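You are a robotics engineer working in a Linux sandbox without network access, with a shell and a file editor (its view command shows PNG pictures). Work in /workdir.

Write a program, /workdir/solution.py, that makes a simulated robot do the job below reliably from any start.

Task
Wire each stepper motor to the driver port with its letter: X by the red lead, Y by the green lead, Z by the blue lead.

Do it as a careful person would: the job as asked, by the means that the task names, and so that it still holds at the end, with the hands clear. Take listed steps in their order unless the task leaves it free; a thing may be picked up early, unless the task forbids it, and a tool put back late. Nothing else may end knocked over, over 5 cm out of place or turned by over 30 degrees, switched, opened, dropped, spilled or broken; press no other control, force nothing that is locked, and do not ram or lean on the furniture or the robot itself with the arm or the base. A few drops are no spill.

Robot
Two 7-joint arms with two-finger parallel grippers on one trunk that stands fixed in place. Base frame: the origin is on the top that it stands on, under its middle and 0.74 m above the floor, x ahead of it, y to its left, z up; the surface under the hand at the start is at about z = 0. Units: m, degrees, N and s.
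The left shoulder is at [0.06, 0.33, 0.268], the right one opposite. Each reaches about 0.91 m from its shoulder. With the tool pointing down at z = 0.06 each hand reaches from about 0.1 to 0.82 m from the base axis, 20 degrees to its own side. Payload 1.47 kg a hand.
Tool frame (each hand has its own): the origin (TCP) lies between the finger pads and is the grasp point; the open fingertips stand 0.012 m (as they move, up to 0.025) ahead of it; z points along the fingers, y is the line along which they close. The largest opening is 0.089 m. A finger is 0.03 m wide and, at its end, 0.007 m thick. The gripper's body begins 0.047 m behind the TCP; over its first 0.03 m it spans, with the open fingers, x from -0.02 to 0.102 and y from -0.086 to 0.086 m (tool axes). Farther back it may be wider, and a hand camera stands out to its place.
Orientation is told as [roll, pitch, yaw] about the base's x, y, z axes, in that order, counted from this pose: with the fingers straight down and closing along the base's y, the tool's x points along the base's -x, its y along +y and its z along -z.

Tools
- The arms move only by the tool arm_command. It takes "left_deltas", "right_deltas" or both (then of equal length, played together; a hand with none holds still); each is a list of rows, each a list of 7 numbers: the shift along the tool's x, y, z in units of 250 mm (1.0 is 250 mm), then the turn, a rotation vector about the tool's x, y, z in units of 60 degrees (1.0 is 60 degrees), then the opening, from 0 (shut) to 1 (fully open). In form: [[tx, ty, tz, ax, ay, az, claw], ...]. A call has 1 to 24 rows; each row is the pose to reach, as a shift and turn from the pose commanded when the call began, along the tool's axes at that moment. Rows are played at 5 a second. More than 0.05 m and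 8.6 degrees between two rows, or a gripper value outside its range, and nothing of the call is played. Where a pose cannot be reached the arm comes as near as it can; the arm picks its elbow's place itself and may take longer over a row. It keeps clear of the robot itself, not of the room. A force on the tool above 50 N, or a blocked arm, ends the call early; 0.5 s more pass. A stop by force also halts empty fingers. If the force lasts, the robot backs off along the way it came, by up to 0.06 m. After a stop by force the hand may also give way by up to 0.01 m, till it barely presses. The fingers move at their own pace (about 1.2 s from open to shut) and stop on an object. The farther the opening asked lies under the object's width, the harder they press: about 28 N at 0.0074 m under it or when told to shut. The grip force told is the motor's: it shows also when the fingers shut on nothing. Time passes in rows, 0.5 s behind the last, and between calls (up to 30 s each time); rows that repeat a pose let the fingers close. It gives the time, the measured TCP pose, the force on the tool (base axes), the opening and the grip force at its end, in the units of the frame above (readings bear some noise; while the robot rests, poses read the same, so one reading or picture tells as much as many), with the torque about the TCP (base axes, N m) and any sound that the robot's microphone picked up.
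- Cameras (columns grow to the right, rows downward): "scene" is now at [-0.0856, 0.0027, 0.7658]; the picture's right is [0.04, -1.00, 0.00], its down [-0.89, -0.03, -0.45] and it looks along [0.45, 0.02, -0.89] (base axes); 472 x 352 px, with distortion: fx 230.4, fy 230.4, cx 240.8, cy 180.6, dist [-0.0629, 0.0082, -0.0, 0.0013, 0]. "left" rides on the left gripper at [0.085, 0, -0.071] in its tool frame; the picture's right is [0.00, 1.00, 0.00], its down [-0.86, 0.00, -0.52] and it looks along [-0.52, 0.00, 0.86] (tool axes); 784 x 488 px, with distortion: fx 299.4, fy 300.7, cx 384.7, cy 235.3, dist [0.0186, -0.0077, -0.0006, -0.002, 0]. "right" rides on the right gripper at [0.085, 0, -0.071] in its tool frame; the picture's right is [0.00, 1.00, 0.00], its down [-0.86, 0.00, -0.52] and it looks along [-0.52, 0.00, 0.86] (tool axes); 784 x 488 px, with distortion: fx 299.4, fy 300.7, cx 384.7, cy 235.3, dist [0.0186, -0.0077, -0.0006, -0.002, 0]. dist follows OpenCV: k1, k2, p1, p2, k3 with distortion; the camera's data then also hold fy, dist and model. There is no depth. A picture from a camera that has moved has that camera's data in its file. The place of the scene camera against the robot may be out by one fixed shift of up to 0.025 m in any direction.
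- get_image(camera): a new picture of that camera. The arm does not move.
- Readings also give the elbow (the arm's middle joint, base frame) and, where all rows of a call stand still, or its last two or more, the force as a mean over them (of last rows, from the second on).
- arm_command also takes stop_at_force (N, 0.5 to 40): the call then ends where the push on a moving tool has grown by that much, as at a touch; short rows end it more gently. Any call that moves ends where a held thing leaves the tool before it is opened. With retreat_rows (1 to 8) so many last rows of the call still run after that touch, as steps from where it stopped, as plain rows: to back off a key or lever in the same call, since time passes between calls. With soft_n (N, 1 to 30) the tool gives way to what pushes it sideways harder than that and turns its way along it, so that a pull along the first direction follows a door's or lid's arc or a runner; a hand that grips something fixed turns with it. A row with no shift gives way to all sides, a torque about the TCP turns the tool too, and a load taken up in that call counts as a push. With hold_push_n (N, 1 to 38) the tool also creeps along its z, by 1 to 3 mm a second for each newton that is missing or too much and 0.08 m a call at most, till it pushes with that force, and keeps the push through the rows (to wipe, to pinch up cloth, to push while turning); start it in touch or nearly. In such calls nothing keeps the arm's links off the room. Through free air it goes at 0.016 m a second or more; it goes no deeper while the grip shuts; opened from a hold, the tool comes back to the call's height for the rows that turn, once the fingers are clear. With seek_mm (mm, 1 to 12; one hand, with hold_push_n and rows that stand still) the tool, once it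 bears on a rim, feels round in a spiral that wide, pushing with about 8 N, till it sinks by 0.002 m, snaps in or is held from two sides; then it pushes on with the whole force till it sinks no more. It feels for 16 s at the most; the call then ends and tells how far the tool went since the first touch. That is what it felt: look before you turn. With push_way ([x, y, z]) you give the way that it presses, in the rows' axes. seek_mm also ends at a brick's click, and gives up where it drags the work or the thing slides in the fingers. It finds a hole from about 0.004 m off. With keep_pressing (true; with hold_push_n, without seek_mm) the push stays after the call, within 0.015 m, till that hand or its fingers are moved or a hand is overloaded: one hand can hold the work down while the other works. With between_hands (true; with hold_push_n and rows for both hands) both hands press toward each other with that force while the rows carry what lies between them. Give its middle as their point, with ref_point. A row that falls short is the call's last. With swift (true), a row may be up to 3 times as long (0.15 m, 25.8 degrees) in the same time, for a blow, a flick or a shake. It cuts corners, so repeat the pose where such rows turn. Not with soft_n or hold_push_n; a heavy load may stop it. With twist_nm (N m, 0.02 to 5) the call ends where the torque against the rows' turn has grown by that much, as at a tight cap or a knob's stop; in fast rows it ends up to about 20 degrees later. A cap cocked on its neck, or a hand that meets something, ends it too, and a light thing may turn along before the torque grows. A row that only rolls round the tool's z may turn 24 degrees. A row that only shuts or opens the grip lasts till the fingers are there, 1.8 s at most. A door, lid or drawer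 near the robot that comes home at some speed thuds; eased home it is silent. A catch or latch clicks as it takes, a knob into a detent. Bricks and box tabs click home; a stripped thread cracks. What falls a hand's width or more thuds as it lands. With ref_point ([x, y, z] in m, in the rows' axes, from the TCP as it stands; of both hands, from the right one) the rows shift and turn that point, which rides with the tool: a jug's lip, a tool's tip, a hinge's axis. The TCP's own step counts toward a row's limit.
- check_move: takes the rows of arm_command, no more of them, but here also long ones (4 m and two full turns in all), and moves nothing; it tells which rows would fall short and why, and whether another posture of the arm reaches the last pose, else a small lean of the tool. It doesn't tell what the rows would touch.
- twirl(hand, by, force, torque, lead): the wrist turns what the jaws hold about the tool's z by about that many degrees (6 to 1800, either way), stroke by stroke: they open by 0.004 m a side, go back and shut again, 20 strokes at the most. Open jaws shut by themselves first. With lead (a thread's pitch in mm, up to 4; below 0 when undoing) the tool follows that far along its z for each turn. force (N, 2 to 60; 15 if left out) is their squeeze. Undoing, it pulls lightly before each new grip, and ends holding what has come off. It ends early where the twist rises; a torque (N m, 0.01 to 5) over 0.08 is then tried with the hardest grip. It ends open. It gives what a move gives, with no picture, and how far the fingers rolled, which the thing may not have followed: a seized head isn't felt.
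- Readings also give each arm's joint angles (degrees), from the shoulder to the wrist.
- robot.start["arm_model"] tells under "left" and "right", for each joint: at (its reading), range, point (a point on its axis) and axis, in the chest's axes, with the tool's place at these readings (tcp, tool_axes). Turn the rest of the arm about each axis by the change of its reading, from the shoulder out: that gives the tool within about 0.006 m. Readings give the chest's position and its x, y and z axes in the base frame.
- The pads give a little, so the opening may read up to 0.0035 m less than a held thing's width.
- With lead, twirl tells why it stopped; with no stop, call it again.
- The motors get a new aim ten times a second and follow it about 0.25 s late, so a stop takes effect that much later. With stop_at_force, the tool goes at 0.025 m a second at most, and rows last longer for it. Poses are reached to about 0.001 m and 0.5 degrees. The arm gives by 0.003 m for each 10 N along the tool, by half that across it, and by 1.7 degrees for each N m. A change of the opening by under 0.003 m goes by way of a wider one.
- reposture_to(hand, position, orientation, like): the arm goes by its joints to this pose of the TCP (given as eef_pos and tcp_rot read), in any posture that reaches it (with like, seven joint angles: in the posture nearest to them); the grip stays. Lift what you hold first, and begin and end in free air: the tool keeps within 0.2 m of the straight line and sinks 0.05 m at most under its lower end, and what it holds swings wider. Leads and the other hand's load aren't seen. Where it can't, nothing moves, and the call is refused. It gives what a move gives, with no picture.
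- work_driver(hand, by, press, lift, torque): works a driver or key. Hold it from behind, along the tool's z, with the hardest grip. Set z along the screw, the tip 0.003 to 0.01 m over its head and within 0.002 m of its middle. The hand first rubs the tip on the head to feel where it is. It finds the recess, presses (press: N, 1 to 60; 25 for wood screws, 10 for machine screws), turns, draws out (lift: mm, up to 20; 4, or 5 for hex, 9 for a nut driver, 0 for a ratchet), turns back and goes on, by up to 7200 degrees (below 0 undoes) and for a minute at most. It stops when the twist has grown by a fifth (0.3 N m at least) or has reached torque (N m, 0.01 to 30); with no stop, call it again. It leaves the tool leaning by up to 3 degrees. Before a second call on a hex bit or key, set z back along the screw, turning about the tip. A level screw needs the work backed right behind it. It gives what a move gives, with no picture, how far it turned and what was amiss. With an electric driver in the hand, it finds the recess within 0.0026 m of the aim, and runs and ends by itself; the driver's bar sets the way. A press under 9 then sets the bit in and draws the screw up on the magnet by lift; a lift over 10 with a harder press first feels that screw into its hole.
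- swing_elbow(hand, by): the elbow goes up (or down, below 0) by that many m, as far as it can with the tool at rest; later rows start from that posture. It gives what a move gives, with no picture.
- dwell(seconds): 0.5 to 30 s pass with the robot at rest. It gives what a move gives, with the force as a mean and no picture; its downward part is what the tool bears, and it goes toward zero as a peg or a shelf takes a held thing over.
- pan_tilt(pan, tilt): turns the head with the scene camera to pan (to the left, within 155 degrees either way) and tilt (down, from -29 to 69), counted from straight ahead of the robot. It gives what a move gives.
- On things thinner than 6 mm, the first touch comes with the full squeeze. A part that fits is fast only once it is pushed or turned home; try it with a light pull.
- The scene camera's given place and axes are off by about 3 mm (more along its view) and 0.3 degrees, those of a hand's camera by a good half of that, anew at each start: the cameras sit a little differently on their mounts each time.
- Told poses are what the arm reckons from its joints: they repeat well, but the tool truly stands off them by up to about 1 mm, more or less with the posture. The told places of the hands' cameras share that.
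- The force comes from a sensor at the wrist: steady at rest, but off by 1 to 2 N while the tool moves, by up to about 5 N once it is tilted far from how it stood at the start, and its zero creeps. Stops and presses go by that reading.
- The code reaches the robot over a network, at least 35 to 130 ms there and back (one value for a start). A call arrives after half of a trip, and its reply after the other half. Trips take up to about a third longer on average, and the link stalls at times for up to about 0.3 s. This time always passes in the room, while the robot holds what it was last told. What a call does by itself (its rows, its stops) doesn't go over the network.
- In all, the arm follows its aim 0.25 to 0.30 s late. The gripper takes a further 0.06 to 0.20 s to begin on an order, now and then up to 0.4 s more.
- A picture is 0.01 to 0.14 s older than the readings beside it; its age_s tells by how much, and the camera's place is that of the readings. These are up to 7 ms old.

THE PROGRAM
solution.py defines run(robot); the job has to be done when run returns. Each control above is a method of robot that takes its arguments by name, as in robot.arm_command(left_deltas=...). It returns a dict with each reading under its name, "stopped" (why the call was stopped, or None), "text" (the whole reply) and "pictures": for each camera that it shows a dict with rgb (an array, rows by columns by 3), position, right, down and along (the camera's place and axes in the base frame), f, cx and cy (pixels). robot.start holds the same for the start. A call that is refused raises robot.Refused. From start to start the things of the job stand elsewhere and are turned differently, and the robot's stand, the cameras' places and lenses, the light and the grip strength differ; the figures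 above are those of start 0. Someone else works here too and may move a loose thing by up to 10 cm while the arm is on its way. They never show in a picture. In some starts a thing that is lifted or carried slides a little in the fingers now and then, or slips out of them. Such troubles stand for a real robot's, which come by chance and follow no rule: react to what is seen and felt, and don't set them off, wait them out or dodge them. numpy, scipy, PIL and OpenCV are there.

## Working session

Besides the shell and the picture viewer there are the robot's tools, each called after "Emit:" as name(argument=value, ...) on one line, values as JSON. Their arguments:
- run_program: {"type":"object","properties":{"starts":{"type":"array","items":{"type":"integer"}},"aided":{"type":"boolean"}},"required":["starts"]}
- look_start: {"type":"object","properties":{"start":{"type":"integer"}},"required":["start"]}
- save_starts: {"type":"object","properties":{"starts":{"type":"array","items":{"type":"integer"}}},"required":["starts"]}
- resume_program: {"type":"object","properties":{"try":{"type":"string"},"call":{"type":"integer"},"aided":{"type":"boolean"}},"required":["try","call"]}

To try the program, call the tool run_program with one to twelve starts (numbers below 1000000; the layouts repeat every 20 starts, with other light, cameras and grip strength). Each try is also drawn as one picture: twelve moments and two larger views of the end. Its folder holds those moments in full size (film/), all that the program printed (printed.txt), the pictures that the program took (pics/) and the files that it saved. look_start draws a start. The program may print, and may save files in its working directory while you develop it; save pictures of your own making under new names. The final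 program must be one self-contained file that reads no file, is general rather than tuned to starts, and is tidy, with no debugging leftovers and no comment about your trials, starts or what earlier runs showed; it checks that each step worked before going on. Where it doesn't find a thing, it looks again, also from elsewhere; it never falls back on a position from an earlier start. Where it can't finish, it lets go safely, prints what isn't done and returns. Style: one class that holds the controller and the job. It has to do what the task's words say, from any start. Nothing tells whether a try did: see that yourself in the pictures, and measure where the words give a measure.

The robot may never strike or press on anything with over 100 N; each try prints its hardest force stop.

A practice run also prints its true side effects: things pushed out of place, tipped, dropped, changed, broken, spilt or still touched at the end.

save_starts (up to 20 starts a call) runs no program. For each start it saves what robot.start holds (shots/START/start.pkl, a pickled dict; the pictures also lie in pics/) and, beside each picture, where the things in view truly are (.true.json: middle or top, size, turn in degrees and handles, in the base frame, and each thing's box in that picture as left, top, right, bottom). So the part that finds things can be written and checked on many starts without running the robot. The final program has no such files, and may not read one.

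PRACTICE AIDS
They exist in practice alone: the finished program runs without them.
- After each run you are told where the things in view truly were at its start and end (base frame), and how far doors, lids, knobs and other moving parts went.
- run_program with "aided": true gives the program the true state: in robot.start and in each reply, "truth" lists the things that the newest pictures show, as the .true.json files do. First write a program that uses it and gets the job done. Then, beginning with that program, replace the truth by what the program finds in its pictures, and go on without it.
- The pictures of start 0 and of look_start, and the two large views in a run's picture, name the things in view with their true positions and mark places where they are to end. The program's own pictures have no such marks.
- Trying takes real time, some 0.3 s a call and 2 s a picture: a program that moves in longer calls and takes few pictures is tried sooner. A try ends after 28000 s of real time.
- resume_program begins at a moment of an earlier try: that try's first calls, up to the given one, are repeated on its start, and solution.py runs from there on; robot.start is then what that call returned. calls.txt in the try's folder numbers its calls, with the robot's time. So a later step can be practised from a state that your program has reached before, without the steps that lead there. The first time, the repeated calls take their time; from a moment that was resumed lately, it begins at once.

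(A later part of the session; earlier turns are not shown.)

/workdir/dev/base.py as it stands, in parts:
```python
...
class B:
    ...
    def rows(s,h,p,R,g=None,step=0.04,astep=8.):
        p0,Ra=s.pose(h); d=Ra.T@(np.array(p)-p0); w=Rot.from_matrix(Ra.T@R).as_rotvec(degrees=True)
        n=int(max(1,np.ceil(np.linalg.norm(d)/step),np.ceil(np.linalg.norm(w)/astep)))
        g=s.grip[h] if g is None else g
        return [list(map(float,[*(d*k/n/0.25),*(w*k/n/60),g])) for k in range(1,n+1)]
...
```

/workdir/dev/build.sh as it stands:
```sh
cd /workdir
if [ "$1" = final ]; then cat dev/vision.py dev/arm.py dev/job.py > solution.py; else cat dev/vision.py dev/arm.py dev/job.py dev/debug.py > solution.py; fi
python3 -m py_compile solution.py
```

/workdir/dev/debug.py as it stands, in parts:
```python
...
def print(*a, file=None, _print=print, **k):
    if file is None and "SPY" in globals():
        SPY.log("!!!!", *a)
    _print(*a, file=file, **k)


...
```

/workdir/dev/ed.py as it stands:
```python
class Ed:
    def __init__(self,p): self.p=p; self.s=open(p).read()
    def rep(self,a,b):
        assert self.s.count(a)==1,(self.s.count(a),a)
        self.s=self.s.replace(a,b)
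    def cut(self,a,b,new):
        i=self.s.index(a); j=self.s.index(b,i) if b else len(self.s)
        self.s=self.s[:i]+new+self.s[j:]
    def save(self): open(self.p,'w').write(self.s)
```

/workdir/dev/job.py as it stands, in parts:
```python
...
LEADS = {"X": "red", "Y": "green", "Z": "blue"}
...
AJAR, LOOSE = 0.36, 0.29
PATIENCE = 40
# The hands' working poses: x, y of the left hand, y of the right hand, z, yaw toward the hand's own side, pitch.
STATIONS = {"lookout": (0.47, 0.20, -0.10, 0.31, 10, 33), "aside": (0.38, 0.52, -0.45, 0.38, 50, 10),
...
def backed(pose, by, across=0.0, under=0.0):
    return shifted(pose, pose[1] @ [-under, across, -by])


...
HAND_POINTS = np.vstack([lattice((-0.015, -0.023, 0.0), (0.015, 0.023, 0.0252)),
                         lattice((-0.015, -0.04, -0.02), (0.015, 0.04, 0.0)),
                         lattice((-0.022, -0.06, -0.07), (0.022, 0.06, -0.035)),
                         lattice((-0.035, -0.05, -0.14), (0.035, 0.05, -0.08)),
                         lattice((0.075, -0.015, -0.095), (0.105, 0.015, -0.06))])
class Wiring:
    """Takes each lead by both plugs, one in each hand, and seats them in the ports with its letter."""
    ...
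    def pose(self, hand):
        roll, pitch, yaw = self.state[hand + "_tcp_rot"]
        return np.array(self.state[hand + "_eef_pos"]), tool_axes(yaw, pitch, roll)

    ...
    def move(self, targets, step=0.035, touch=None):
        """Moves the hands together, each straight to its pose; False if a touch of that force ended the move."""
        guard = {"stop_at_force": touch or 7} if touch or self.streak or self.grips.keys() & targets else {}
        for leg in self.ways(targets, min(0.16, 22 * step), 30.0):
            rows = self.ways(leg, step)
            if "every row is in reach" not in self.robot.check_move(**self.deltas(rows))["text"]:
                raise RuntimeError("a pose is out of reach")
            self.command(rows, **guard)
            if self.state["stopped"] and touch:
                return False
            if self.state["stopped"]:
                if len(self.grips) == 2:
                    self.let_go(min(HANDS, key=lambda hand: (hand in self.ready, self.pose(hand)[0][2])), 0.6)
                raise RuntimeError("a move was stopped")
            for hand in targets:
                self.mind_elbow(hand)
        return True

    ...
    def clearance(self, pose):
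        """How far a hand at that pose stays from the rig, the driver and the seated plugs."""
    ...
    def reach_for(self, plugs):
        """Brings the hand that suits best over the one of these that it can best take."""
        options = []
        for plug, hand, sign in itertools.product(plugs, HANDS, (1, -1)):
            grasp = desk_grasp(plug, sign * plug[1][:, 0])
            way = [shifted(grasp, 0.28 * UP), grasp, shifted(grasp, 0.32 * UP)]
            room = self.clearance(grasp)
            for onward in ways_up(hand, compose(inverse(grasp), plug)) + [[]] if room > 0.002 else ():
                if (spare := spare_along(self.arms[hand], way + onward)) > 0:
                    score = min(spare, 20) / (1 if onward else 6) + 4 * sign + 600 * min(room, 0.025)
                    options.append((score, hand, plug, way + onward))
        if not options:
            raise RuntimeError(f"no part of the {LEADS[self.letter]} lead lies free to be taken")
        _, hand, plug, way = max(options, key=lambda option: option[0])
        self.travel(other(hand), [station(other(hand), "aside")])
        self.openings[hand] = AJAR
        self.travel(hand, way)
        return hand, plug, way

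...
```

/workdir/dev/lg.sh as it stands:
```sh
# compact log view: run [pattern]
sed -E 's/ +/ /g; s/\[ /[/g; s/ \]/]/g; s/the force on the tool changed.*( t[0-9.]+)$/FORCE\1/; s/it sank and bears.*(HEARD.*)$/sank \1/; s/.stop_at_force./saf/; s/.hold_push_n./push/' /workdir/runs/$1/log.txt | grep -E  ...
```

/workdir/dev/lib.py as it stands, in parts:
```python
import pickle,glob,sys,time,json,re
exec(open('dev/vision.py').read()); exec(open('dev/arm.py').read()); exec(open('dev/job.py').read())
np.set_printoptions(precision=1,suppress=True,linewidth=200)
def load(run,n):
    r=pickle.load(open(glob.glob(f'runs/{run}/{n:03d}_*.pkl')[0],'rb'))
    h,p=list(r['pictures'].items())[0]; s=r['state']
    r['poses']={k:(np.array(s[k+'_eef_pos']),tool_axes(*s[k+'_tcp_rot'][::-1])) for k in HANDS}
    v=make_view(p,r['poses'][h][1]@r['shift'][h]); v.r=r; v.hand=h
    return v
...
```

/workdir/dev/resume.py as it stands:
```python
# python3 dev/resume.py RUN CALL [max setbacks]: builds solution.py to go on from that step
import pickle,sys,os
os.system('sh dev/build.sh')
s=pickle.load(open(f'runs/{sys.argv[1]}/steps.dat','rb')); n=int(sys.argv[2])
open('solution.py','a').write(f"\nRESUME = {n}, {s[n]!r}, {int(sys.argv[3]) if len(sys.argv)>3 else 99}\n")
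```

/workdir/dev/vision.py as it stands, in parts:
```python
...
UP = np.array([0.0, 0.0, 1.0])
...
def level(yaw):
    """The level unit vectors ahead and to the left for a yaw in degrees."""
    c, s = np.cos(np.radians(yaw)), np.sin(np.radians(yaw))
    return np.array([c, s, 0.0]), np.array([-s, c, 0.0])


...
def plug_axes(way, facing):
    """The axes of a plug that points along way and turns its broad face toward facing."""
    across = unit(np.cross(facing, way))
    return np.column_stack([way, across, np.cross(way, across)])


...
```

View /workdir/view/a.png

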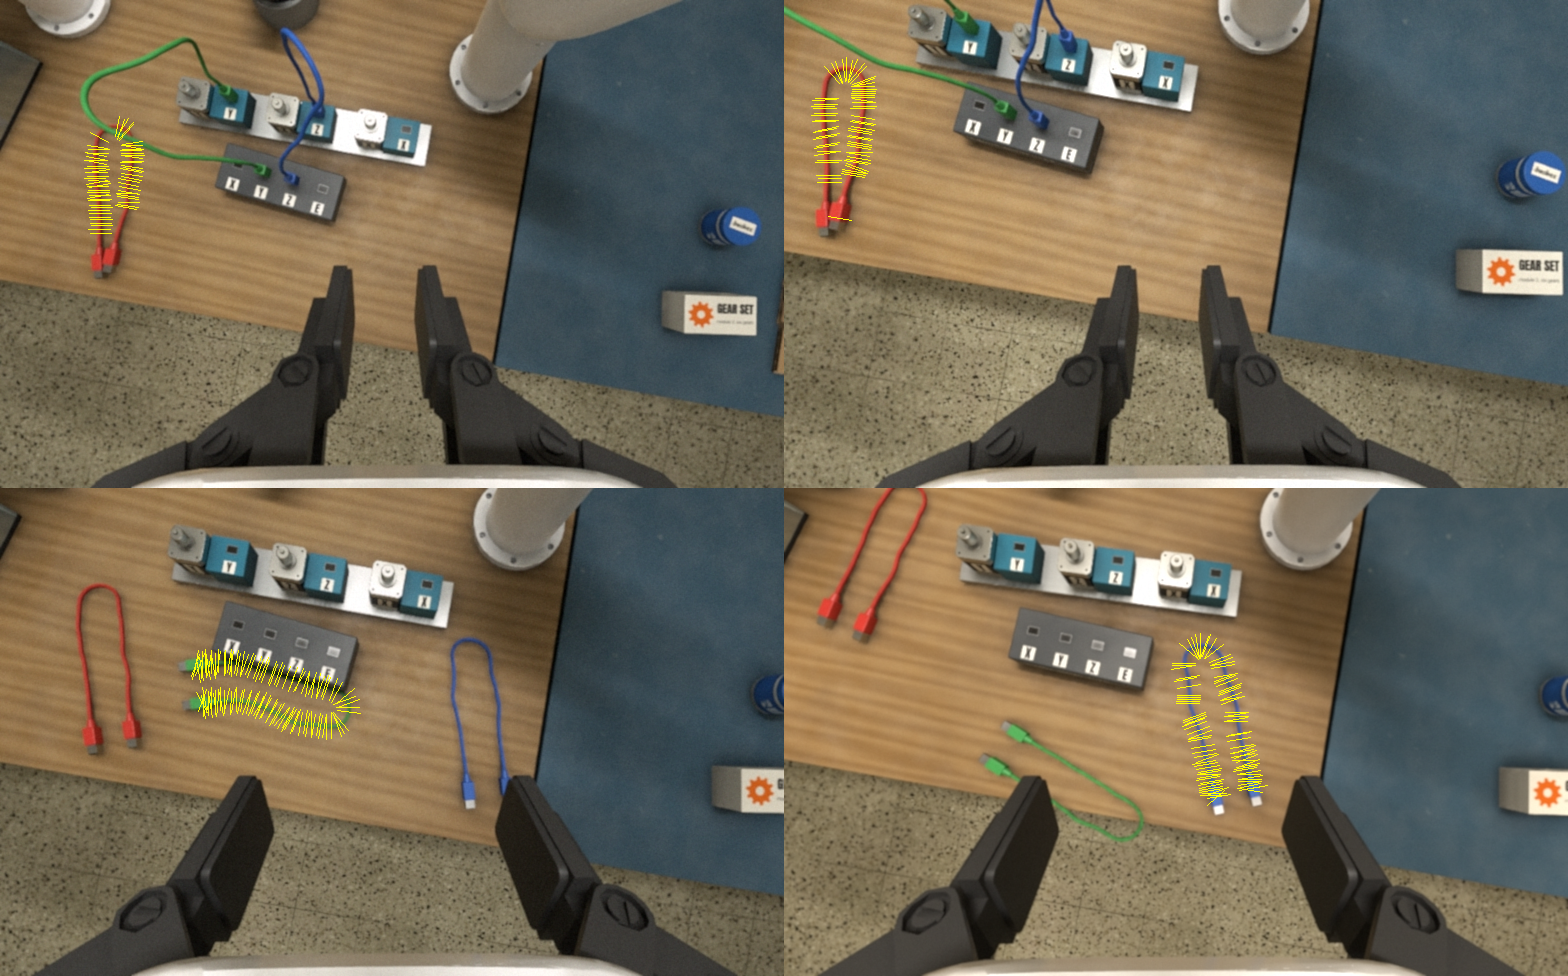

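```bash
cd /workdir; ls shots | tr '\n' ' '; python3 - <<'EOF'
import json,glob
for f in glob.glob('shots/0/pics/*.true.json')+glob.glob('shots/0/*.true.json'):
    d=json.load(open(f)); 
    for t in (d if isinstance(d,list) else d.get('things',d)):
        print(f[-22:],{k:v for k,v in t.items() if k!='box'})
EOF
sed -n 1,12p dev/t25.py
```

```text
0 1 10 11 12 13 14 15 16 17 18 19 2 3 4 5 6 7 8 9 cs/000_scene.true.json {'name': 'red motor lead', 'centre': [0.287, -0.311, 0.003], 'corners': [[0.385, -0.286, 0.007], [0.36, -0.24, 0.007], [0.208, -0.327, 0.002], [0.228, -0.363, 0.002]], 'top_z': 0.007}
cs/000_scene.true.json {'name': 'red plug', 'centre': [0.383, -0.228, 0.007], 'size': [0.015, 0.013, 0.037], 'yaw': -61.0, 'tilt': 90, 'foot_top_z': [0.0, 0.013]}
cs/000_scene.true.json {'name': 'red plug', 'centre': [0.408, -0.273, 0.007], 'size': [0.015, 0.013, 0.037], 'yaw': -61.0, 'tilt': 90, 'foot_top_z': [0.0, 0.013]}
cs/000_scene.true.json {'name': 'green motor lead', 'centre': [0.274, 0.045, 0.036], 'corners': [[0.341, -0.02, 0.007], [0.303, 0.096, 0.043], [0.221, 0.094, 0.056], [0.236, -0.006, 0.036]], 'top_z': 0.056}
cs/000_scene.true.json {'name': 'green plug', 'centre': [0.343, -0.047, 0.007], 'size': [0.015, 0.013, 0.037], 'yaw': -176.0, 'tilt': 90, 'foot_top_z': [0.0, 0.014]}
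cs/000_scene.true.json {'name': 'green plug', 'centre': [0.29, -0.055, 0.008], 'size': [0.015, 0.013, 0.037], 'yaw': -173.0, 'tilt': 90, 'foot_top_z': [0.0, 0.016]}
cs/000_scene.true.json {'name': 'blue motor lead', 'centre': [0.255, 0.358, 0.003], 'corners': [[0.356, 0.364, 0.007], [0.181, 0.391, 0.002], [0.171, 0.353, 0.002], [0.346, 0.313, 0.007]], 'top_z': 0.007}
cs/000_scene.true.json {'name': 'blue plug', 'centre': [0.382, 0.359, 0.007], 'size': [0.015, 0.013, 0.037], 'yaw': -101.0, 'tilt': 90, 'foot_top_z': [0.0, 0.013]}
cs/000_scene.true.json {'name': 'blue plug', 'centre': [0.372, 0.308, 0.007], 'size': [0.015, 0.013, 0.037], 'yaw': -101.0, 'tilt': 90, 'foot_top_z': [0.0, 0.013]}
cs/000_scene.true.json {'name': 'stepper driver unit', 'centre': [0.287, 0.078, 0.017], 'size': [0.176, 0.068, 0.034], 'yaw': 91.0, 'tilt': 0, 'foot_top_z': [0.0, 0.034]}
cs/000_scene.true.json {'name': 'motor test rig', 'centre': [0.198, 0.069, 0.036], 'size': [0.38, 0.064, 0.072], 'yaw': 89.0, 'tilt': 0, 'foot_top_z': [0.0, 0.072]}
cs/000_scene.true.json {'name': 'dry box hood', 'centre': [0.235, -0.41, 0.1], 'size': [0.161, 0.077, 0.2], 'yaw': 165.0, 'tilt': 0, 'foot_top_z': [0.0, 0.2]}
cs/000_scene.true.json {'name': 'humidity gauge', 'centre': [0.42, -0.415, 0.01], 'size': [0.045, 0.045, 0.019], 'yaw': 90.0, 'tilt': 0, 'foot_top_z': [0.0, 0.019]}
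cs/000_right.true.json {'name': 'red motor lead', 'centre': [0.287, -0.311, 0.003], 'corners': [[0.385, -0.286, 0.007], [0.36, -0.24, 0.007], [0.208, -0.327, 0.002], [0.228, -0.363, 0.002]], 'top_z': 0.007}
cs/000_right.true.json {'name': 'red plug', 'centre': [0.383, -0.228, 0.007], 'size': [0.015, 0.013, 0.037], 'yaw': -61.0, 'tilt': 90, 'foot_top_z': [0.0, 0.013]}
cs/000_right.true.json {'name': 'red plug', 'centre': [0.408, -0.273, 0.007], 'size': [0.015, 0.013, 0.037], 'yaw': -61.0, 'tilt': 90, 'foot_top_z': [0.0, 0.013]}
cs/000_right.true.json {'name': 'green motor lead', 'centre': [0.274, 0.045, 0.036], 'corners': [[0.341, -0.02, 0.007], [0.303, 0.096, 0.043], [0.221, 0.094, 0.056], [0.236, -0.006, 0.036]], 'top_z': 0.056}
cs/000_right.true.json {'name': 'green plug', 'centre': [0.343, -0.047, 0.007], 'size': [0.015, 0.013, 0.037], 'yaw': -176.0, 'tilt': 90, 'foot_top_z': [0.0, 0.014]}
cs/000_right.true.json {'name': 'green plug', 'centre': [0.29, -0.055, 0.008], 'size': [0.015, 0.013, 0.037], 'yaw': -173.0, 'tilt': 90, 'foot_top_z': [0.0, 0.016]}
cs/000_right.true.json {'name': 'blue motor lead', 'centre': [0.255, 0.358, 0.003], 'corners': [[0.356, 0.364, 0.007], [0.181, 0.391, 0.002], [0.171, 0.353, 0.002], [0.346, 0.313, 0.007]], 'top_z': 0.007}
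cs/000_right.true.json {'name': 'blue plug', 'centre': [0.382, 0.359, 0.007], 'size': [0.015, 0.013, 0.037], 'yaw': -101.0, 'tilt': 90, 'foot_top_z': [0.0, 0.013]}
cs/000_right.true.json {'name': 'blue plug', 'centre': [0.372, 0.308, 0.007], 'size': [0.015, 0.013, 0.037], 'yaw': -101.0, 'tilt': 90, 'foot_top_z': [0.0, 0.013]}
cs/000_right.true.json {'name': 'stepper driver unit', 'centre': [0.287, 0.078, 0.017], 'size': [0.176, 0.068, 0.034], 'yaw': 91.0, 'tilt': 0, 'foot_top_z': [0.0, 0.034]}
cs/000_right.true.json {'name': 'motor test rig', 'centre': [0.198, 0.069, 0.036], 'size': [0.38, 0.064, 0.072], 'yaw': 89.0, 'tilt': 0, 'foot_top_z': [0.0, 0.072]}
cs/000_right.true.json {'name': 'dry box hood', 'centre': [0.235, -0.41, 0.1], 'size': [0.161, 0.077, 0.2], 'yaw': 165.0, 'tilt': 0, 'foot_top_z': [0.0, 0.2]}
cs/000_right.true.json {'name': 'humidity gauge', 'centre': [0.42, -0.415, 0.01], 'size': [0.045, 0.045, 0.019], 'yaw': 90.0, 'tilt': 0, 'foot_top_z': [0.0, 0.019]}
ics/000_left.true.json {'name': 'red motor lead', 'centre': [0.287, -0.311, 0.003], 'corners': [[0.385, -0.286, 0.007], [0.36, -0.24, 0.007], [0.208, -0.327, 0.002], [0.228, -0.363, 0.002]], 'top_z': 0.007}
ics/000_left.true.json {'name': 'red plug', 'centre': [0.383, -0.228, 0.007], 'size': [0.015, 0.013, 0.037], 'yaw': -61.0, 'tilt': 90, 'foot_top_z': [0.0, 0.013]}
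ics/000_left.true.json {'name': 'red plug', 'centre': [0.408, -0.273, 0.007], 'size': [0.015, 0.013, 0.037], 'yaw': -61.0, 'tilt': 90, 'foot_top_z': [0.0, 0.013]}
ics/000_left.true.json {'name': 'green motor lead', 'centre': [0.274, 0.045, 0.036], 'corners': [[0.341, -0.02, 0.007], [0.303, 0.096, 0.043], [0.221, 0.094, 0.056], [0.236, -0.006, 0.036]], 'top_z': 0.056}
ics/000_left.true.json {'name': 'green plug', 'centre': [0.343, -0.047, 0.007], 'size': [0.015, 0.013, 0.037], 'yaw': -176.0, 'tilt': 90, 'foot_top_z': [0.0, 0.014]}
ics/000_left.true.json {'name': 'green plug', 'centre': [0.29, -0.055, 0.008], 'size': [0.015, 0.013, 0.037], 'yaw': -173.0, 'tilt': 90, 'foot_top_z': [0.0, 0.016]}
ics/000_left.true.json {'name': 'blue motor lead', 'centre': [0.255, 0.358, 0.003], 'corners': [[0.356, 0.364, 0.007], [0.181, 0.391, 0.002], [0.171, 0.353, 0.002], [0.346, 0.313, 0.007]], 'top_z': 0.007}
ics/000_left.true.json {'name': 'blue plug', 'centre': [0.382, 0.359, 0.007], 'size': [0.015, 0.013, 0.037], 'yaw': -101.0, 'tilt': 90, 'foot_top_z': [0.0, 0.013]}
ics/000_left.true.json {'name': 'blue plug', 'centre': [0.372, 0.308, 0.007], 'size': [0.015, 0.013, 0.037], 'yaw': -101.0, 'tilt': 90, 'foot_top_z': [0.0, 0.013]}
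ics/000_left.true.json {'name': 'stepper driver unit', 'centre': [0.287, 0.078, 0.017], 'size': [0.176, 0.068, 0.034], 'yaw': 91.0, 'tilt': 0, 'foot_top_z': [0.0, 0.034]}
ics/000_left.true.json {'name': 'motor test rig', 'centre': [0.198, 0.069, 0.036], 'size': [0.38, 0.064, 0.072], 'yaw': 89.0, 'tilt': 0, 'foot_top_z': [0.0, 0.072]}
ics/000_left.true.json {'name': 'dry box hood', 'centre': [0.235, -0.41, 0.1], 'size': [0.161, 0.077, 0.2], 'yaw': 165.0, 'tilt': 0, 'foot_top_z': [0.0, 0.2]}
ics/000_left.true.json {'name': 'humidity gauge', 'centre': [0.42, -0.415, 0.01], 'size': [0.045, 0.045, 0.019], 'yaw': 90.0, 'tilt': 0, 'foot_top_z': [0.0, 0.019]}
exec(open('dev/lib.py').read())
S=pickle.load(open(sorted(glob.glob('shots/*/start.pkl'))[0],'rb'))
chest=np.array(S["chest position"]),np.array(S["chest axes"])
arms={h:make_arm(S["arm_model"][h],s,*chest) for h,s in HANDS.items()}
def table(h,pos,yaws,pitches,start):
    arm=arms[h]; s=HANDS[h]
    print(h,pos,'rows pitch, cols own yaw',list(yaws))
    for p in pitches:
        row=[]
        for y in yaws:
            way=[start,(np.array(pos),tool_axes(s*50,20))]
            for yy in np.linspace(50,y,4)[1:]: way.append((np.array(pos),tool_axes(s*yy,20)))
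```

```bash
cd /workdir; cat > /tmp/e.py <<'EOF'
exec(open('dev/ed.py').read())
e=Ed('dev/job.py')
e.rep('''                    score = min(spare, 20) / (1 if onward else 6) + 4 * sign + 600 * min(room, 0.025)
''','''                    score = min(spare, 20) / (1 if onward else 6) + 4 * sign + 600 * min(room, 0.025) - OUTK * outlying
''')
e.rep('''            room = self.clearance(grasp)
''','''            room = self.clearance(grasp)
            outlying = max(np.abs(grasp[0][1] + HAND_POINTS @ grasp[1][1]).max() - 0.28, 0)
''')
e.rep("PATIENCE = 40","PATIENCE = 40\nOUTK = 150")
e.save()
EOF
python3 /tmp/e.py; cat > dev/t39.py <<'EOF'
exec(open('dev/lib.py').read())
def hood(pose):
    p=pose[0]+HAND_POINTS@pose[1].T-[0.235,-0.41,0.1]
    l=p@np.array([*level(165),UP]).T
    return np.linalg.norm(np.maximum(np.abs(l)-[0.0805,0.0385,0.1],0),axis=1).min()
for n in range(20):
    S=pickle.load(open(f'shots/{n}/start.pkl','rb')); T={}
    for f in glob.glob(f'shots/{n}/pics/*.true.json'):
        for t in json.load(open(f)): T[t['name'],tuple(t['centre'])]=t
    T=list(T.values()); job=Wiring(SimpleNamespace(start=S)); job.travel=lambda *a:None
    for kind,name,off in (('driver','stepper driver unit',0.0215),('motor','motor test rig',0.0143)):
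        t=next(t for t in T if t['name']==name); yaw=t['yaw']-90; a,l=level(yaw); m=np.array(t['centre'])+off*a+(0.027*l if kind=='motor' else 0)
        job.rows[kind]=SimpleNamespace(middle=m,yaw=yaw,labels={c:m+k*0.126*l for k,c in zip((-1,0,1),'YZX')})
    line=f'{n:2d}'
    for letter in 'XZ':
      job.letter=letter
      P=[(np.array(t['centre']),plug_axes(level(t['yaw']+90)[0],UP)) for t in T if t['name']==LEADS[letter]+' plug']
      for OUTK in (0,150):
        hand,plug,way=job.reach_for(P); g=way[1]
        inward=np.sign(g[1][:,1]@([0.45,0.07,0]-g[0]))
        d=min(hood(p) for p in [g,backed(g,0.12,0.09*inward,0.03),backed(g,0.12,-0.04*inward,0.03),backed(g,0.05)])
        line+=f' | {hand[0]} {g[0][:2]*1000} cam{np.degrees(np.arctan2(g[1][1,0],g[1][0,0])):5.0f} n{len(way)}'+(f' hood {d*1000:3.0f}' if letter=='X' else '')
    print(line)
EOF
python3 dev/t39.py
```

```text
Traceback (most recent call last):
  File "/workdir/dev/t39.py", line 9, in <module>
    for t in json.load(open(f)): T[t['name'],tuple(t['centre'])]=t
                                   ~^^^^^^^^
TypeError: string indices must be integers, not 'str'
```

```bash
cd /workdir; sed -i "s/for t in json.load(open(f)):/for t in json.load(open(f))['things']:/" dev/t39.py; python3 dev/t39.py
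```

```text
 0 | r [ 372.9 -233.6] cam   29 n5 hood  68 | r [ 372.9 -233.6] cam   29 n5 hood  68 | l [370.7 361.2] cam  -11 n5 | l [360.7 310.2] cam  -11 n5
 1 | r [ 418.8 -225.2] cam  -14 n5 hood  87 | r [ 418.8 -225.2] cam  -14 n5 hood  87 | l [378.8 376.4] cam  -28 n5 | l [353.8 330.4] cam  -28 n5
 2 | l [ 295.8 -190.8] cam  -27 n5 hood  93 | l [ 295.8 -190.8] cam  -27 n5 hood  93 | l [426.2 305.9] cam  -20 n5 | l [393.8 244.4] cam  -28 n5
 3 | r [372.1 -96.4] cam  -18 n5 hood 200 | r [372.1 -96.4] cam  -18 n5 hood 200 | l [444.8 318.4] cam  -28 n5 | l [419.8 272.4] cam  -28 n5
 4 | r [ 316.7 -196.2] cam  -36 n5 hood  99 | r [ 316.7 -196.2] cam  -36 n5 hood  99 | l [363.7 293. ] cam   26 n5 | l [386.7 246. ] cam   26 n5
 5 | r [ 340.8 -159.6] cam   13 n5 hood 118 | r [ 340.8 -159.6] cam   13 n5 hood 118 | l [359.2 255.9] cam   32 n5 | l [387.2 211.9] cam   32 n5
 6 | l [ 291.5 -181.8] cam   -1 n5 hood  87 | l [ 291.5 -181.8] cam   -1 n5 hood  87 | l [401.5 265.6] cam    2 n5 | l [403.5 213.6] cam    2 n5
 7 | r [ 413.8 -139.6] cam  -12 n5 hood 166 | r [ 413.8 -139.6] cam  -12 n5 hood 166 | l [389.4 336.5] cam   23 n5 | l [409.4 288.5] cam   23 n5
 8 | r [ 341.4 -115.3] cam   33 n5 hood 168 | r [ 341.4 -115.3] cam   33 n5 hood 168 | l [403.5 312.6] cam   -3 n5 | l [400.5 260.6] cam   -3 n5
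 9 | l [ 299.8 -235.6] cam  -12 n5 hood  44 | l [ 299.8 -235.6] cam  -12 n5 hood  44 | l [426.4 316.5] cam   23 n5 | l [446.4 268.5] cam   23 n5
10 | r [ 415.5 -190.3] cam  -24 n5 hood 124 | r [ 415.5 -190.3] cam  -24 n5 hood 124 | l [350.2 333.9] cam   32 n5 | l [378.2 289.9] cam   32 n5
11 | r [ 427.9 -126. ] cam   15 n5 hood 177 | r [ 427.9 -126. ] cam   15 n5 hood 177 | l [355.7 252. ] cam   10 n5 | r [364.7 201. ] cam   10 n5
12 | r [ 332.6 -161.2] cam    6 n5 hood 115 | r [ 332.6 -161.2] cam    6 n5 hood 115 | l [445.3 282.3] cam  -22 n5 | l [425.4 234.5] cam  -23 n5
13 | r [ 308.6 -149.6] cam    8 n5 hood 120 | r [ 308.6 -149.6] cam    8 n5 hood 120 | l [442.1 264.7] cam  -19 n5 | l [425.1 215.7] cam  -19 n5
14 | r [ 353.8 -226.9] cam   37 n5 hood  71 | r [ 353.8 -226.9] cam   37 n5 hood  71 | l [404.3 294.9] cam   21 n5 | l [422.3 245.9] cam   21 n5
15 | r [ 345.  -162.6] cam  -17 n5 hood 129 | r [ 345.  -162.6] cam  -17 n5 hood 129 | l [372.2 321.1] cam   20 n5 | l [390.2 272.1] cam   20 n5
16 | r [ 389.1 -225.1] cam  -31 n5 hood  86 | r [ 389.1 -225.1] cam  -31 n5 hood  86 | l [358.1 337.4] cam   18 n5 | l [374.1 288.4] cam   18 n5
17 | r [ 335.6 -106.2] cam    6 n5 hood 169 | r [ 335.6 -106.2] cam    6 n5 hood 169 | l [386.1 295.1] cam   31 n5 | l [413.1 250.1] cam   31 n5
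18 | r [ 383.7 -107. ] cam   26 n5 hood 183 | r [ 383.7 -107. ] cam   26 n5 hood 183 | l [366.8 281.4] cam   13 n5 | l [378.8 231.4] cam   13 n5
19 | r [ 426.1 -141.7] cam   19 n5 hood 165 | r [ 426.1 -141.7] cam   19 n5 hood 165 | l [415.9 368.8] cam   16 n5 | l [429.9 318.8] cam   16 n5
```

```bash
cd /workdir; cat > /tmp/e.py <<'EOF'
exec(open('dev/ed.py').read())
e=Ed('dev/job.py')
e.rep("- OUTK * outlying","- 100 * outlying")
e.rep(".max() - 0.28, 0)",".max() - 0.3, 0)")
e.rep("\nOUTK = 150","")
e.rep('''        guard = {"stop_at_force": touch or 7} if touch or self.streak or self.grips.keys() & targets else {}
''','''        wary = self.streak or any(hand in self.grips or pose[0][2] < 0.16 for hand, pose in targets.items())
        guard = {"stop_at_force": touch or 7} if touch or wary else {}
''')
e.save()
EOF
python3 /tmp/e.py; grep -n '^STEP' runs/025_start119/log.txt | tail -8; python3 dev/resume.py 025_start119 $(grep '^STEP' runs/025_start119/log.txt | tail -6 | head -1 | cut -d' ' -f2) 3
```

```text
457:STEP 514 Y grips right left ready left right seated ('Z', 'motor') ('Z', 'driver')
485:STEP 534 Y grips left ready left seated ('Z', 'motor') ('Z', 'driver') ('Y', 'motor')
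511:STEP 557 Y grips ready seated ('Z', 'motor') ('Z', 'driver') ('Y', 'motor') ('Y', 'driver')
528:STEP 567 X grips ready seated ('Z', 'motor') ('Z', 'driver') ('Y', 'motor') ('Y', 'driver')
543:STEP 573 X grips ready seated ('Z', 'motor') ('Z', 'driver') ('Y', 'motor') ('Y', 'driver')
558:STEP 579 X grips ready seated ('Z', 'motor') ('Z', 'driver') ('Y', 'motor') ('Y', 'driver')
573:STEP 585 X grips ready seated ('Z', 'motor') ('Z', 'driver') ('Y', 'motor') ('Y', 'driver')
588:STEP 591 X grips ready seated ('Z', 'motor') ('Z', 'driver') ('Y', 'motor') ('Y', 'driver')
```

Emit:
resume_program(try="025_start119", call=557, aided=true)

```text
start 119: the program ran to its end; ended at 1525 s after 470 calls; force stops 0; side effects: none; picture: runs/026_start119/film.png
truly, at the start (base frame, m): red motor lead middle [0.328, -0.203, 0.003]; red plug middle [0.437, -0.138, 0.007], turned -71.0 degrees; red plug middle [0.454, -0.187, 0.007], turned -71.0 degrees; green motor lead middle [0.35, 0.052, 0.003]; green plug middle [0.382, -0.062, 0.007], turned -163.0 degrees; green plug middle [0.332, -0.077, 0.007], turned -163.0 degrees; blue motor lead middle [0.315, 0.313, 0.003]; blue plug middle [0.427, 0.372, 0.007], turned -74.0 degrees; blue plug middle [0.441, 0.322, 0.007], turned -74.0 degrees; stepper driver unit middle [0.287, 0.05, 0.017], turned 84.0 degrees; dry box hood middle [0.235, -0.41, 0.1], turned 165.0 degrees; humidity gauge middle [0.42, -0.415, 0.01], turned 90.0 degrees; motor test rig middle [0.19, 0.065, 0.036], turned 90.0 degrees
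truly, at the end (base frame, m): red motor lead middle [0.329, -0.21, 0.003]; red plug middle [0.446, -0.186, 0.007], turned -91.0 degrees; red plug middle [0.456, -0.201, 0.007], turned -78.0 degrees; green motor lead middle [0.254, -0.018, 0.154]; green plug middle [0.278, 0.029, 0.04], turned 85.0 degrees; green plug middle [0.198, -0.035, 0.046], turned 80.0 degrees; blue motor lead middle [0.452, 0.041, 0.01]; blue plug middle [0.394, 0.226, 0.011], turned -170.0 degrees; stepper driver unit middle [0.287, 0.049, 0.017], turned 84.0 degrees; motor test rig middle [0.218, 0.061, 0.036], turned 82.0 degrees; dry box hood middle [0.235, -0.41, 0.1], turned 165.0 degrees; humidity gauge middle [0.42, -0.415, 0.01], turned 90.0 degrees; desiccant pod middle [0.415, -0.505, 0.009], turned 90.0 degrees; dry box base middle [0.295, -0.655, 0.02], turned 90.0 degrees
Setback: no part of the red lead lies free to be taken.
Setback: a plug is no longer in its port.
Setback: the blue plug is not where it was expected.
Setback: the blue plug is not where it was expected.
Setback: the blue plug is not where it was expected.
Setback: the blue plug is not where it was expected.
Setback: the hanging plug would not sit in the fingers.
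Not done: the red lead is not in the motor's X port.
Not done: the red lead is not in the driver's X port.
Not done: the blue lead is not in the motor's Z port.
Not done: the blue lead is not in the driver's Z port.
```

```bash
cd /workdir; sh dev/lg.sh 026_start119 . 190 | grep -vE 'swing|held (l|r)' | head -120
```

```text
STEP 557 Y grips ready seated ('Z', 'motor') ('Z', 'driver') ('Y', 'motor') ('Y', 'driver')
559 survey>travel r [416.4 -151.8 230.7] [1 42 -24] F[1.2 1. -0.7] g26.0 j[-54 40 82 106 -4 91 -120] s43 t795.6
561 survey>travel r [471.6 -101.8 308.9] [0 33 -10] F[1.1 0.5 -0.8] g26.0 j[-25 43 75 74 -14 110 -121] s49 t798.0
563 survey>travel l [416.5 125.1 244.8] [-1 42 17] F[-0.4 -0.3 -0.1] g26.0 j[-44 39 77 99 -4 96 -122] s42 t799.5
565 survey>travel l [469.8 199.5 309.9] [0 33 10] F[-0.4 -0.6 -0.5] g26.0 j[-41 38 77 81 -13 112 -132] s44 t801.2
566 survey PIC 1 right
567 survey PIC 2 left
 find_row YZX [204.5 92.7 38.5] yaw 0.0 s0.92
 find_row YZX [202.1 89.8 38.5] yaw -0.2 s0.93
 find_row XYZE [308.6 47.5 34.5] yaw -5.9 s0.92
 find_row XYZE [307. 45.7 34.5] yaw -6.0 s0.93
 stands Z motor [0.75, 1.0]
 stands Z driver [1.0, 1.0]
 stands Y motor [0.85, 0.62]
 stands Y driver [1.0, 1.0]
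 find_plugs none; best 0.192
!!!! Setback: no part of the red lead lies free to be taken.
STEP 567 X grips ready seated ('Z', 'motor') ('Z', 'driver') ('Y', 'motor') ('Y', 'driver')
569 survey>travel r [489.3 -209.5 310.] [0 33 -10] F[1.1 0.6 -0.9] g26.0 j[-38 41 75 75 -16 115 -132] s47 {saf: 7} t811.8
571 survey>travel l [490.7 310. 310.] [0 33 10] F[-0.4 -0.4 -0.5] g26.0 j[-49 39 74 76 -19 118 -144] s45 {saf: 7} t817.1
572 survey PIC 3 right
573 survey PIC 4 left
 find_row XYZ [316.6 106.6 38.5] yaw -5.9 s0.73
 find_row None
 find_row XYZE [308.7 47.6 34.5] yaw -5.9 s0.92
 find_row XYZE [306.5 45.2 34.5] yaw -6.1 s0.94
 stands Z motor [0.0, 0.0]
 stands Z driver [1.0, 1.0]
 stands Y motor [0.0, 0.0]
 stands Y driver [1.0, 1.0]
!!!! Setback: a plug is no longer in its port.
STEP 573 X grips ready seated ('Z', 'driver') ('Y', 'motor') ('Y', 'driver')
575 survey>travel r [418.9 -80. 350.9] [0 33 -10] F[1. 0.6 -1.] g26.0 j[-30 36 80 79 -7 110 -117] s45 {saf: 7} t824.7
577 survey>travel l [420.5 179.8 350.8] [0 33 10] F[-0.6 -0.3 -0.4] g26.0 j[-50 30 85 87 -5 112 -130] s38 {saf: 7} t831.6
578 survey PIC 5 right
579 survey PIC 6 left
 find_row YZX [204.6 92.5 38.5] yaw 0.1 s0.79
 find_row YZX [202.8 89.6 38.5] yaw -0.1 s0.84
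 find_row XYZE [308.1 47.4 34.5] yaw -6.0 s0.91
 find_row XYZE [307.1 45.4 34.5] yaw -5.9 s0.92
 stands Z driver [1.0, 1.0]
 stands Y motor [0.97, 1.0]
 stands Y driver [1.0, 1.0]
STEP 579 Z grips ready seated ('Z', 'driver') ('Y', 'motor') ('Y', 'driver')
581 unplug>travel r [419.8 -90.1 300.2] [2 42 -26] F[1.2 0.7 -0.6] g26.0 j[-45 36 82 96 2 94 -112] s41 t834.0
583 unplug>travel r [421.1 -100.2 250.6] [0 50 -45] F[1.4 0.3 -0.9] g26.0 j[-58 36 82 112 11 79 -110] s39 t835.3
585 unplug>travel l [419.4 175. 300.2] [-2 42 27] F[-0.5 0. -0.4] g26.0 j[-59 31 83 100 3 100 -122] s36 t836.7
587 unplug>travel l [420.8 170.1 250.7] [0 50 45] F[-0.9 0.5 -0.5] g26.0 j[-66 32 81 112 12 87 -117] s34 t838.1
590 unplug>approach r [390.6 -25.7 199.9] [0 50 -35] F[1.6 1.2 -0.9] g26.0 j[-39 42 75 110 6 74 -110] s42 | l [390.8 233.2 200.] [0 50 43] F[-0.5 0.2 -0.4] g26.0 j[-78 42 86 120 0 86 -118] s
592 unplug>approach r [362. 48. 149.4] [0 50 -25] F[1.3 0.9 -1.2] g26.0 j[-20 50 67 104 0 72 -109] s46 | l [362.5 298.4 150.] [0 50 40] F[-0.6 0.1 -0.5] g26.0 j[-84 44 81 124 -8 87 -127] s45
593 unplug>approach PIC 7 right
594 unplug>approach PIC 8 left
 find_row YZX [203.3 92.4 38.5] yaw -0.1 s0.95
 find_row YZX [202.3 86.7 38.5] yaw -0.2 s0.85
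 find_row XYZE [307.5 47.8 34.5] yaw -5.9 s0.86
 find_row XYZE [307.8 43.5 34.5] yaw -6.0 s0.95
596 unplug r [335.8 62.2 83.8] [0 65 -6] F[1.7 1.2 -0.8] g26.0 j[-2 71 59 81 -4 92 -119] s55 {saf: 7} t852.7
597 unplug PIC 9 right
 find_label [0.1 3.8 0.] s0.97 X0.70 Y0.68 Z0.97 E0.76
599 unplug r [293. 70. 63.1] [-1 65 -6] F[1.2 1.6 -1.3] g26.0 j[-3 70 59 90 -3 85 -119] s55 {saf: 6} t855.6
600 unplug>close_on>set_fingers r [293.4 70. 63.3] [0 65 -6] F[1.8 2.1 -0.7] g15.2 j[-3 70 59 90 -3 85 -119] s55 t857.1
602 unplug r [294.9 70.2 84.2] [0 65 -6] F[1.1 1.6 -1.2] g15.2 j[-4 69 61 91 -2 86 -118] s55 {saf: 25} HEARD pop t860.0
605 unplug r [293.9 70. 118.1] [1 65 -5] F[1.2 1.6 -1.6] g15.2 j[-2 59 56 92 6 87 -122] s45 {saf: 7} t863.2
607 unplug r [362.8 51.3 150.5] [0 50 -25] F[1. 0.9 -1.] g15.2 j[-13 43 58 102 10 73 -116] s36 {saf: 7} t867.2
STEP 607 Z grips right ready right seated ('Y', 'motor') ('Y', 'driver')
609 catch>hang r [362.7 51.5 270.] [0 50 -25] F[1.2 1.1 -1.5] g15.2 j[-17 35 64 94 15 86 -110] s34 {saf: 7} t872.8
612 catch>hang>travel l [370.6 409.3 265.3] [0 30 45] F[-0.4 0. -0.6] g32.0 j[-113 39 108 117 -14 98 -127] s45 t875.6
614 catch>hang>travel l [381.1 518.7 380.6] [0 10 50] F[-0.1 -0.4 -0.3] g32.0 j[-123 38 119 100 -25 106 -132] s50 t877.4
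616 catch>hang>travel r [352.8 39. 306.7] [-13 46 -61] F[1.2 0.7 -1.5] g15.2 j[-44 22 85 110 26 75 -91] s25 {saf: 7} t879.8
619 catch>hang>travel r [342.1 27.6 342.8] [-19 38 -91] F[1.3 0.5 -1.3] g15.2 j[-69 32 117 121 11 60 -52] s36 {saf: 7} t883.4
621 catch>hang>travel r [332.5 15. 381.1] [-20 28 -117] F[0.9 0.3 -1.5] g15.2 j[-88 32 138 124 6 57 -19] s30 {saf: 7} t885.8
624 catch>hang>travel r [322.1 3.9 416.9] [-16 19 -142] F[-0.4 0.8 -3.5] g15.2 j[-86 34 145 119 -11 66 21] s31 {saf: 7} t889.3
627 catch>hang>travel r [311.3 -8.2 451.3] [-9 13 -166] F[-2.2 2.2 -8.7] g15.2 j[-81 28 148 106 -19 83 52] s26 {saf: 7} t892.8
630 catch>hang>travel r [302.3 -20.8 493.] [0 10 170] F[0.1 0.4 -1.3] g15.2 j[-66 18 139 86 -23 105 78] s23 {saf: 7} HEARD pop t896.5
633 catch>hang r [318.5 -45. 492.5] [0 10 -168] F[0.3 0.6 -1.2] g15.2 j[-43 37 133 89 -39 111 67] s57 {saf: 7} t899.8
636 catch>hang r [336.1 -69. 491.8] [0 10 -145] F[0.1 0.6 -1.5] g14.8 j[-46 43 136 92 -40 110 43] s66 {saf: 7} t902.7
639 catch>hang r [352.9 -93.6 491.4] [0 10 -123] F[0.3 0.1 -1.2] g14.8 j[-59 41 136 93 -32 105 12] s61 {saf: 7} t905.9
642 catch>hang r [369.9 -117.6 490.8] [0 10 -100] F[0.3 0.5 -1.1] g14.8 j[-63 40 133 91 -28 105 -15] s61 {saf: 7} t909.0
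645 catch>travel l [408.2 405.7 346.3] [0 28 50] F[-0.2 -0.5 -0.4] g32.0 j[-106 32 106 101 -8 106 -124] s41 t911.7
647 catch>travel l [434.3 293. 313.7] [0 47 50] F[-0.6 0.3 -0.6] g32.0 j[-82 35 88 101 5 102 -116] s41 t913.2
649 catch>travel l [460.1 180.4 280.2] [0 65 50] F[-0.8 0.2 -0.4] g32.0 j[-61 47 77 100 14 93 -109] s48 t914.8
650 catch dwell t918.4
652 catch l [413.8 119.1 229.8] [0 65 50] F[-0.9 1.2 -0.9] g32.0 j[-62 45 79 116 16 78 -113] s46 t920.0
653 catch PIC 10 left
 true [([0.318, -0.061, 0.085], -57.0, 10)]
655 catch l [506.5 40.6 229.6] [0 65 50] F[-0.7 0.6 -0.4] g32.0 j[-35 56 68 90 12 80 -105] s51 t921.9
656 catch PIC 11 left
 true [([0.318, -0.061, 0.085], -57.0, 10)]
 find_plugs [319. -63. 82.8] a[17.4 7.4 -98.2] w[-58. 81.3 -4.1] m0.047
658 catch l [459.4 80.3 231.2] [0 65 50] F[-0.7 0.5 -0.3] g32.0 j[-48 50 73 104 15 78 -109] s48 t924.2
660 catch>present r [444.1 -80.4 543.9] [0 10 -90] F[0.5 0.1 -1.1] g14.8 j[-24 20 81 53 -16 114 -43] s37 {saf: 7} t929.0
661 catch>present dwell t931.6
663 catch l [387.4 64.6 208.4] [-4 54 42] F[-0.5 0.4 -0.1] g32.0 j[-57 39 82 122 14 68 -113] s41 t933.0
664 catch PIC 12 left
 true [([0.321, -0.043, 0.148], -57.0, 7)]
666 catch l [479.1 -27.1 215.] [-4 54 42] F[-1.2 0.1 -0.4] g32.0 j[-26 51 67 92 8 72 -104] s47 t935.0
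667 catch PIC 13 left
 true [([0.321, -0.043, 0.148], -56.0, 7)]
669 catch l [416.9 1.5 194.] [-4 54 42] F[-0.8 0.3 -0.1] g32.0 j[-39 44 73 112 11 64 -108] s43 t936.6
670 catch PIC 14 left
 true [([0.321, -0.043, 0.148], -56.0, 7)]
 find_plugs none; best 9.000
 find_plugs none; best 9.000
 find_plugs none; best 9.000
 find_plugs none; best 9.000
!!!! Setback: the blue plug is not where it was expected.
STEP 670 Z grips right ready right seated ('Y', 'motor') ('Y', 'driver')
672 catch>hang r [387.6 -90.6 517.9] [0 10 -110] F[0.5 0.2 -0.9] g14.8 j[-76 21 130 81 -13 102 -19] s32 {saf: 7} t940.1
675 catch>hang r [330.4 -99.6 490.5] [0 10 -130] F[0.3 0.4 -0.7] g14.8 j[-79 34 145 98 -22 100 12] s42 {saf: 7} t944.5
677 catch>travel l [437.4 91.1 237.4] [-3 59 45] F[-0.8 0.3 -0.5] g32.0 j[-53 44 77 110 14 77 -111] s45 {saf: 7} t949.4
679 catch>travel l [460.5 180.1 279.4] [0 65 50] F[-0.8 0.2 -0.5] g32.0 j[-60 47 76 100 14 93 -110] s48 {saf: 7} t954.2
680 catch dwell t957.8
682 catch l [414.4 118.3 230.1] [0 65 50] F[-0.9 0.4 -0.1] g32.0 j[-61 45 78 116 17 78 -113] s45 {saf: 7} t962.2
683 catch PIC 15 left
 true [([0.314, -0.071, 0.082], -79.0, 11)]
685 catch l [506.2 41.9 229.] [1 65 51] F[-0.3 0.4 0.] g32.0 j[-35 55 67 90 12 80 -105] s51 {saf: 7} t967.9
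686 catch PIC 16 left
 true [([0.314, -0.071, 0.082], -79.0, 11)]
 find_plugs [314. -74.6 79.3] a[18.5 -8.2 -97.9] w[-23.2 96.5 -12.5] m0.052
688 catch l [459.9 80.1 229.8] [0 65 50] F[-0.8 0.3 -0.4] g32.0 j[-47 50 72 104 15 78 -109] s48 {saf: 7} t972.4
```

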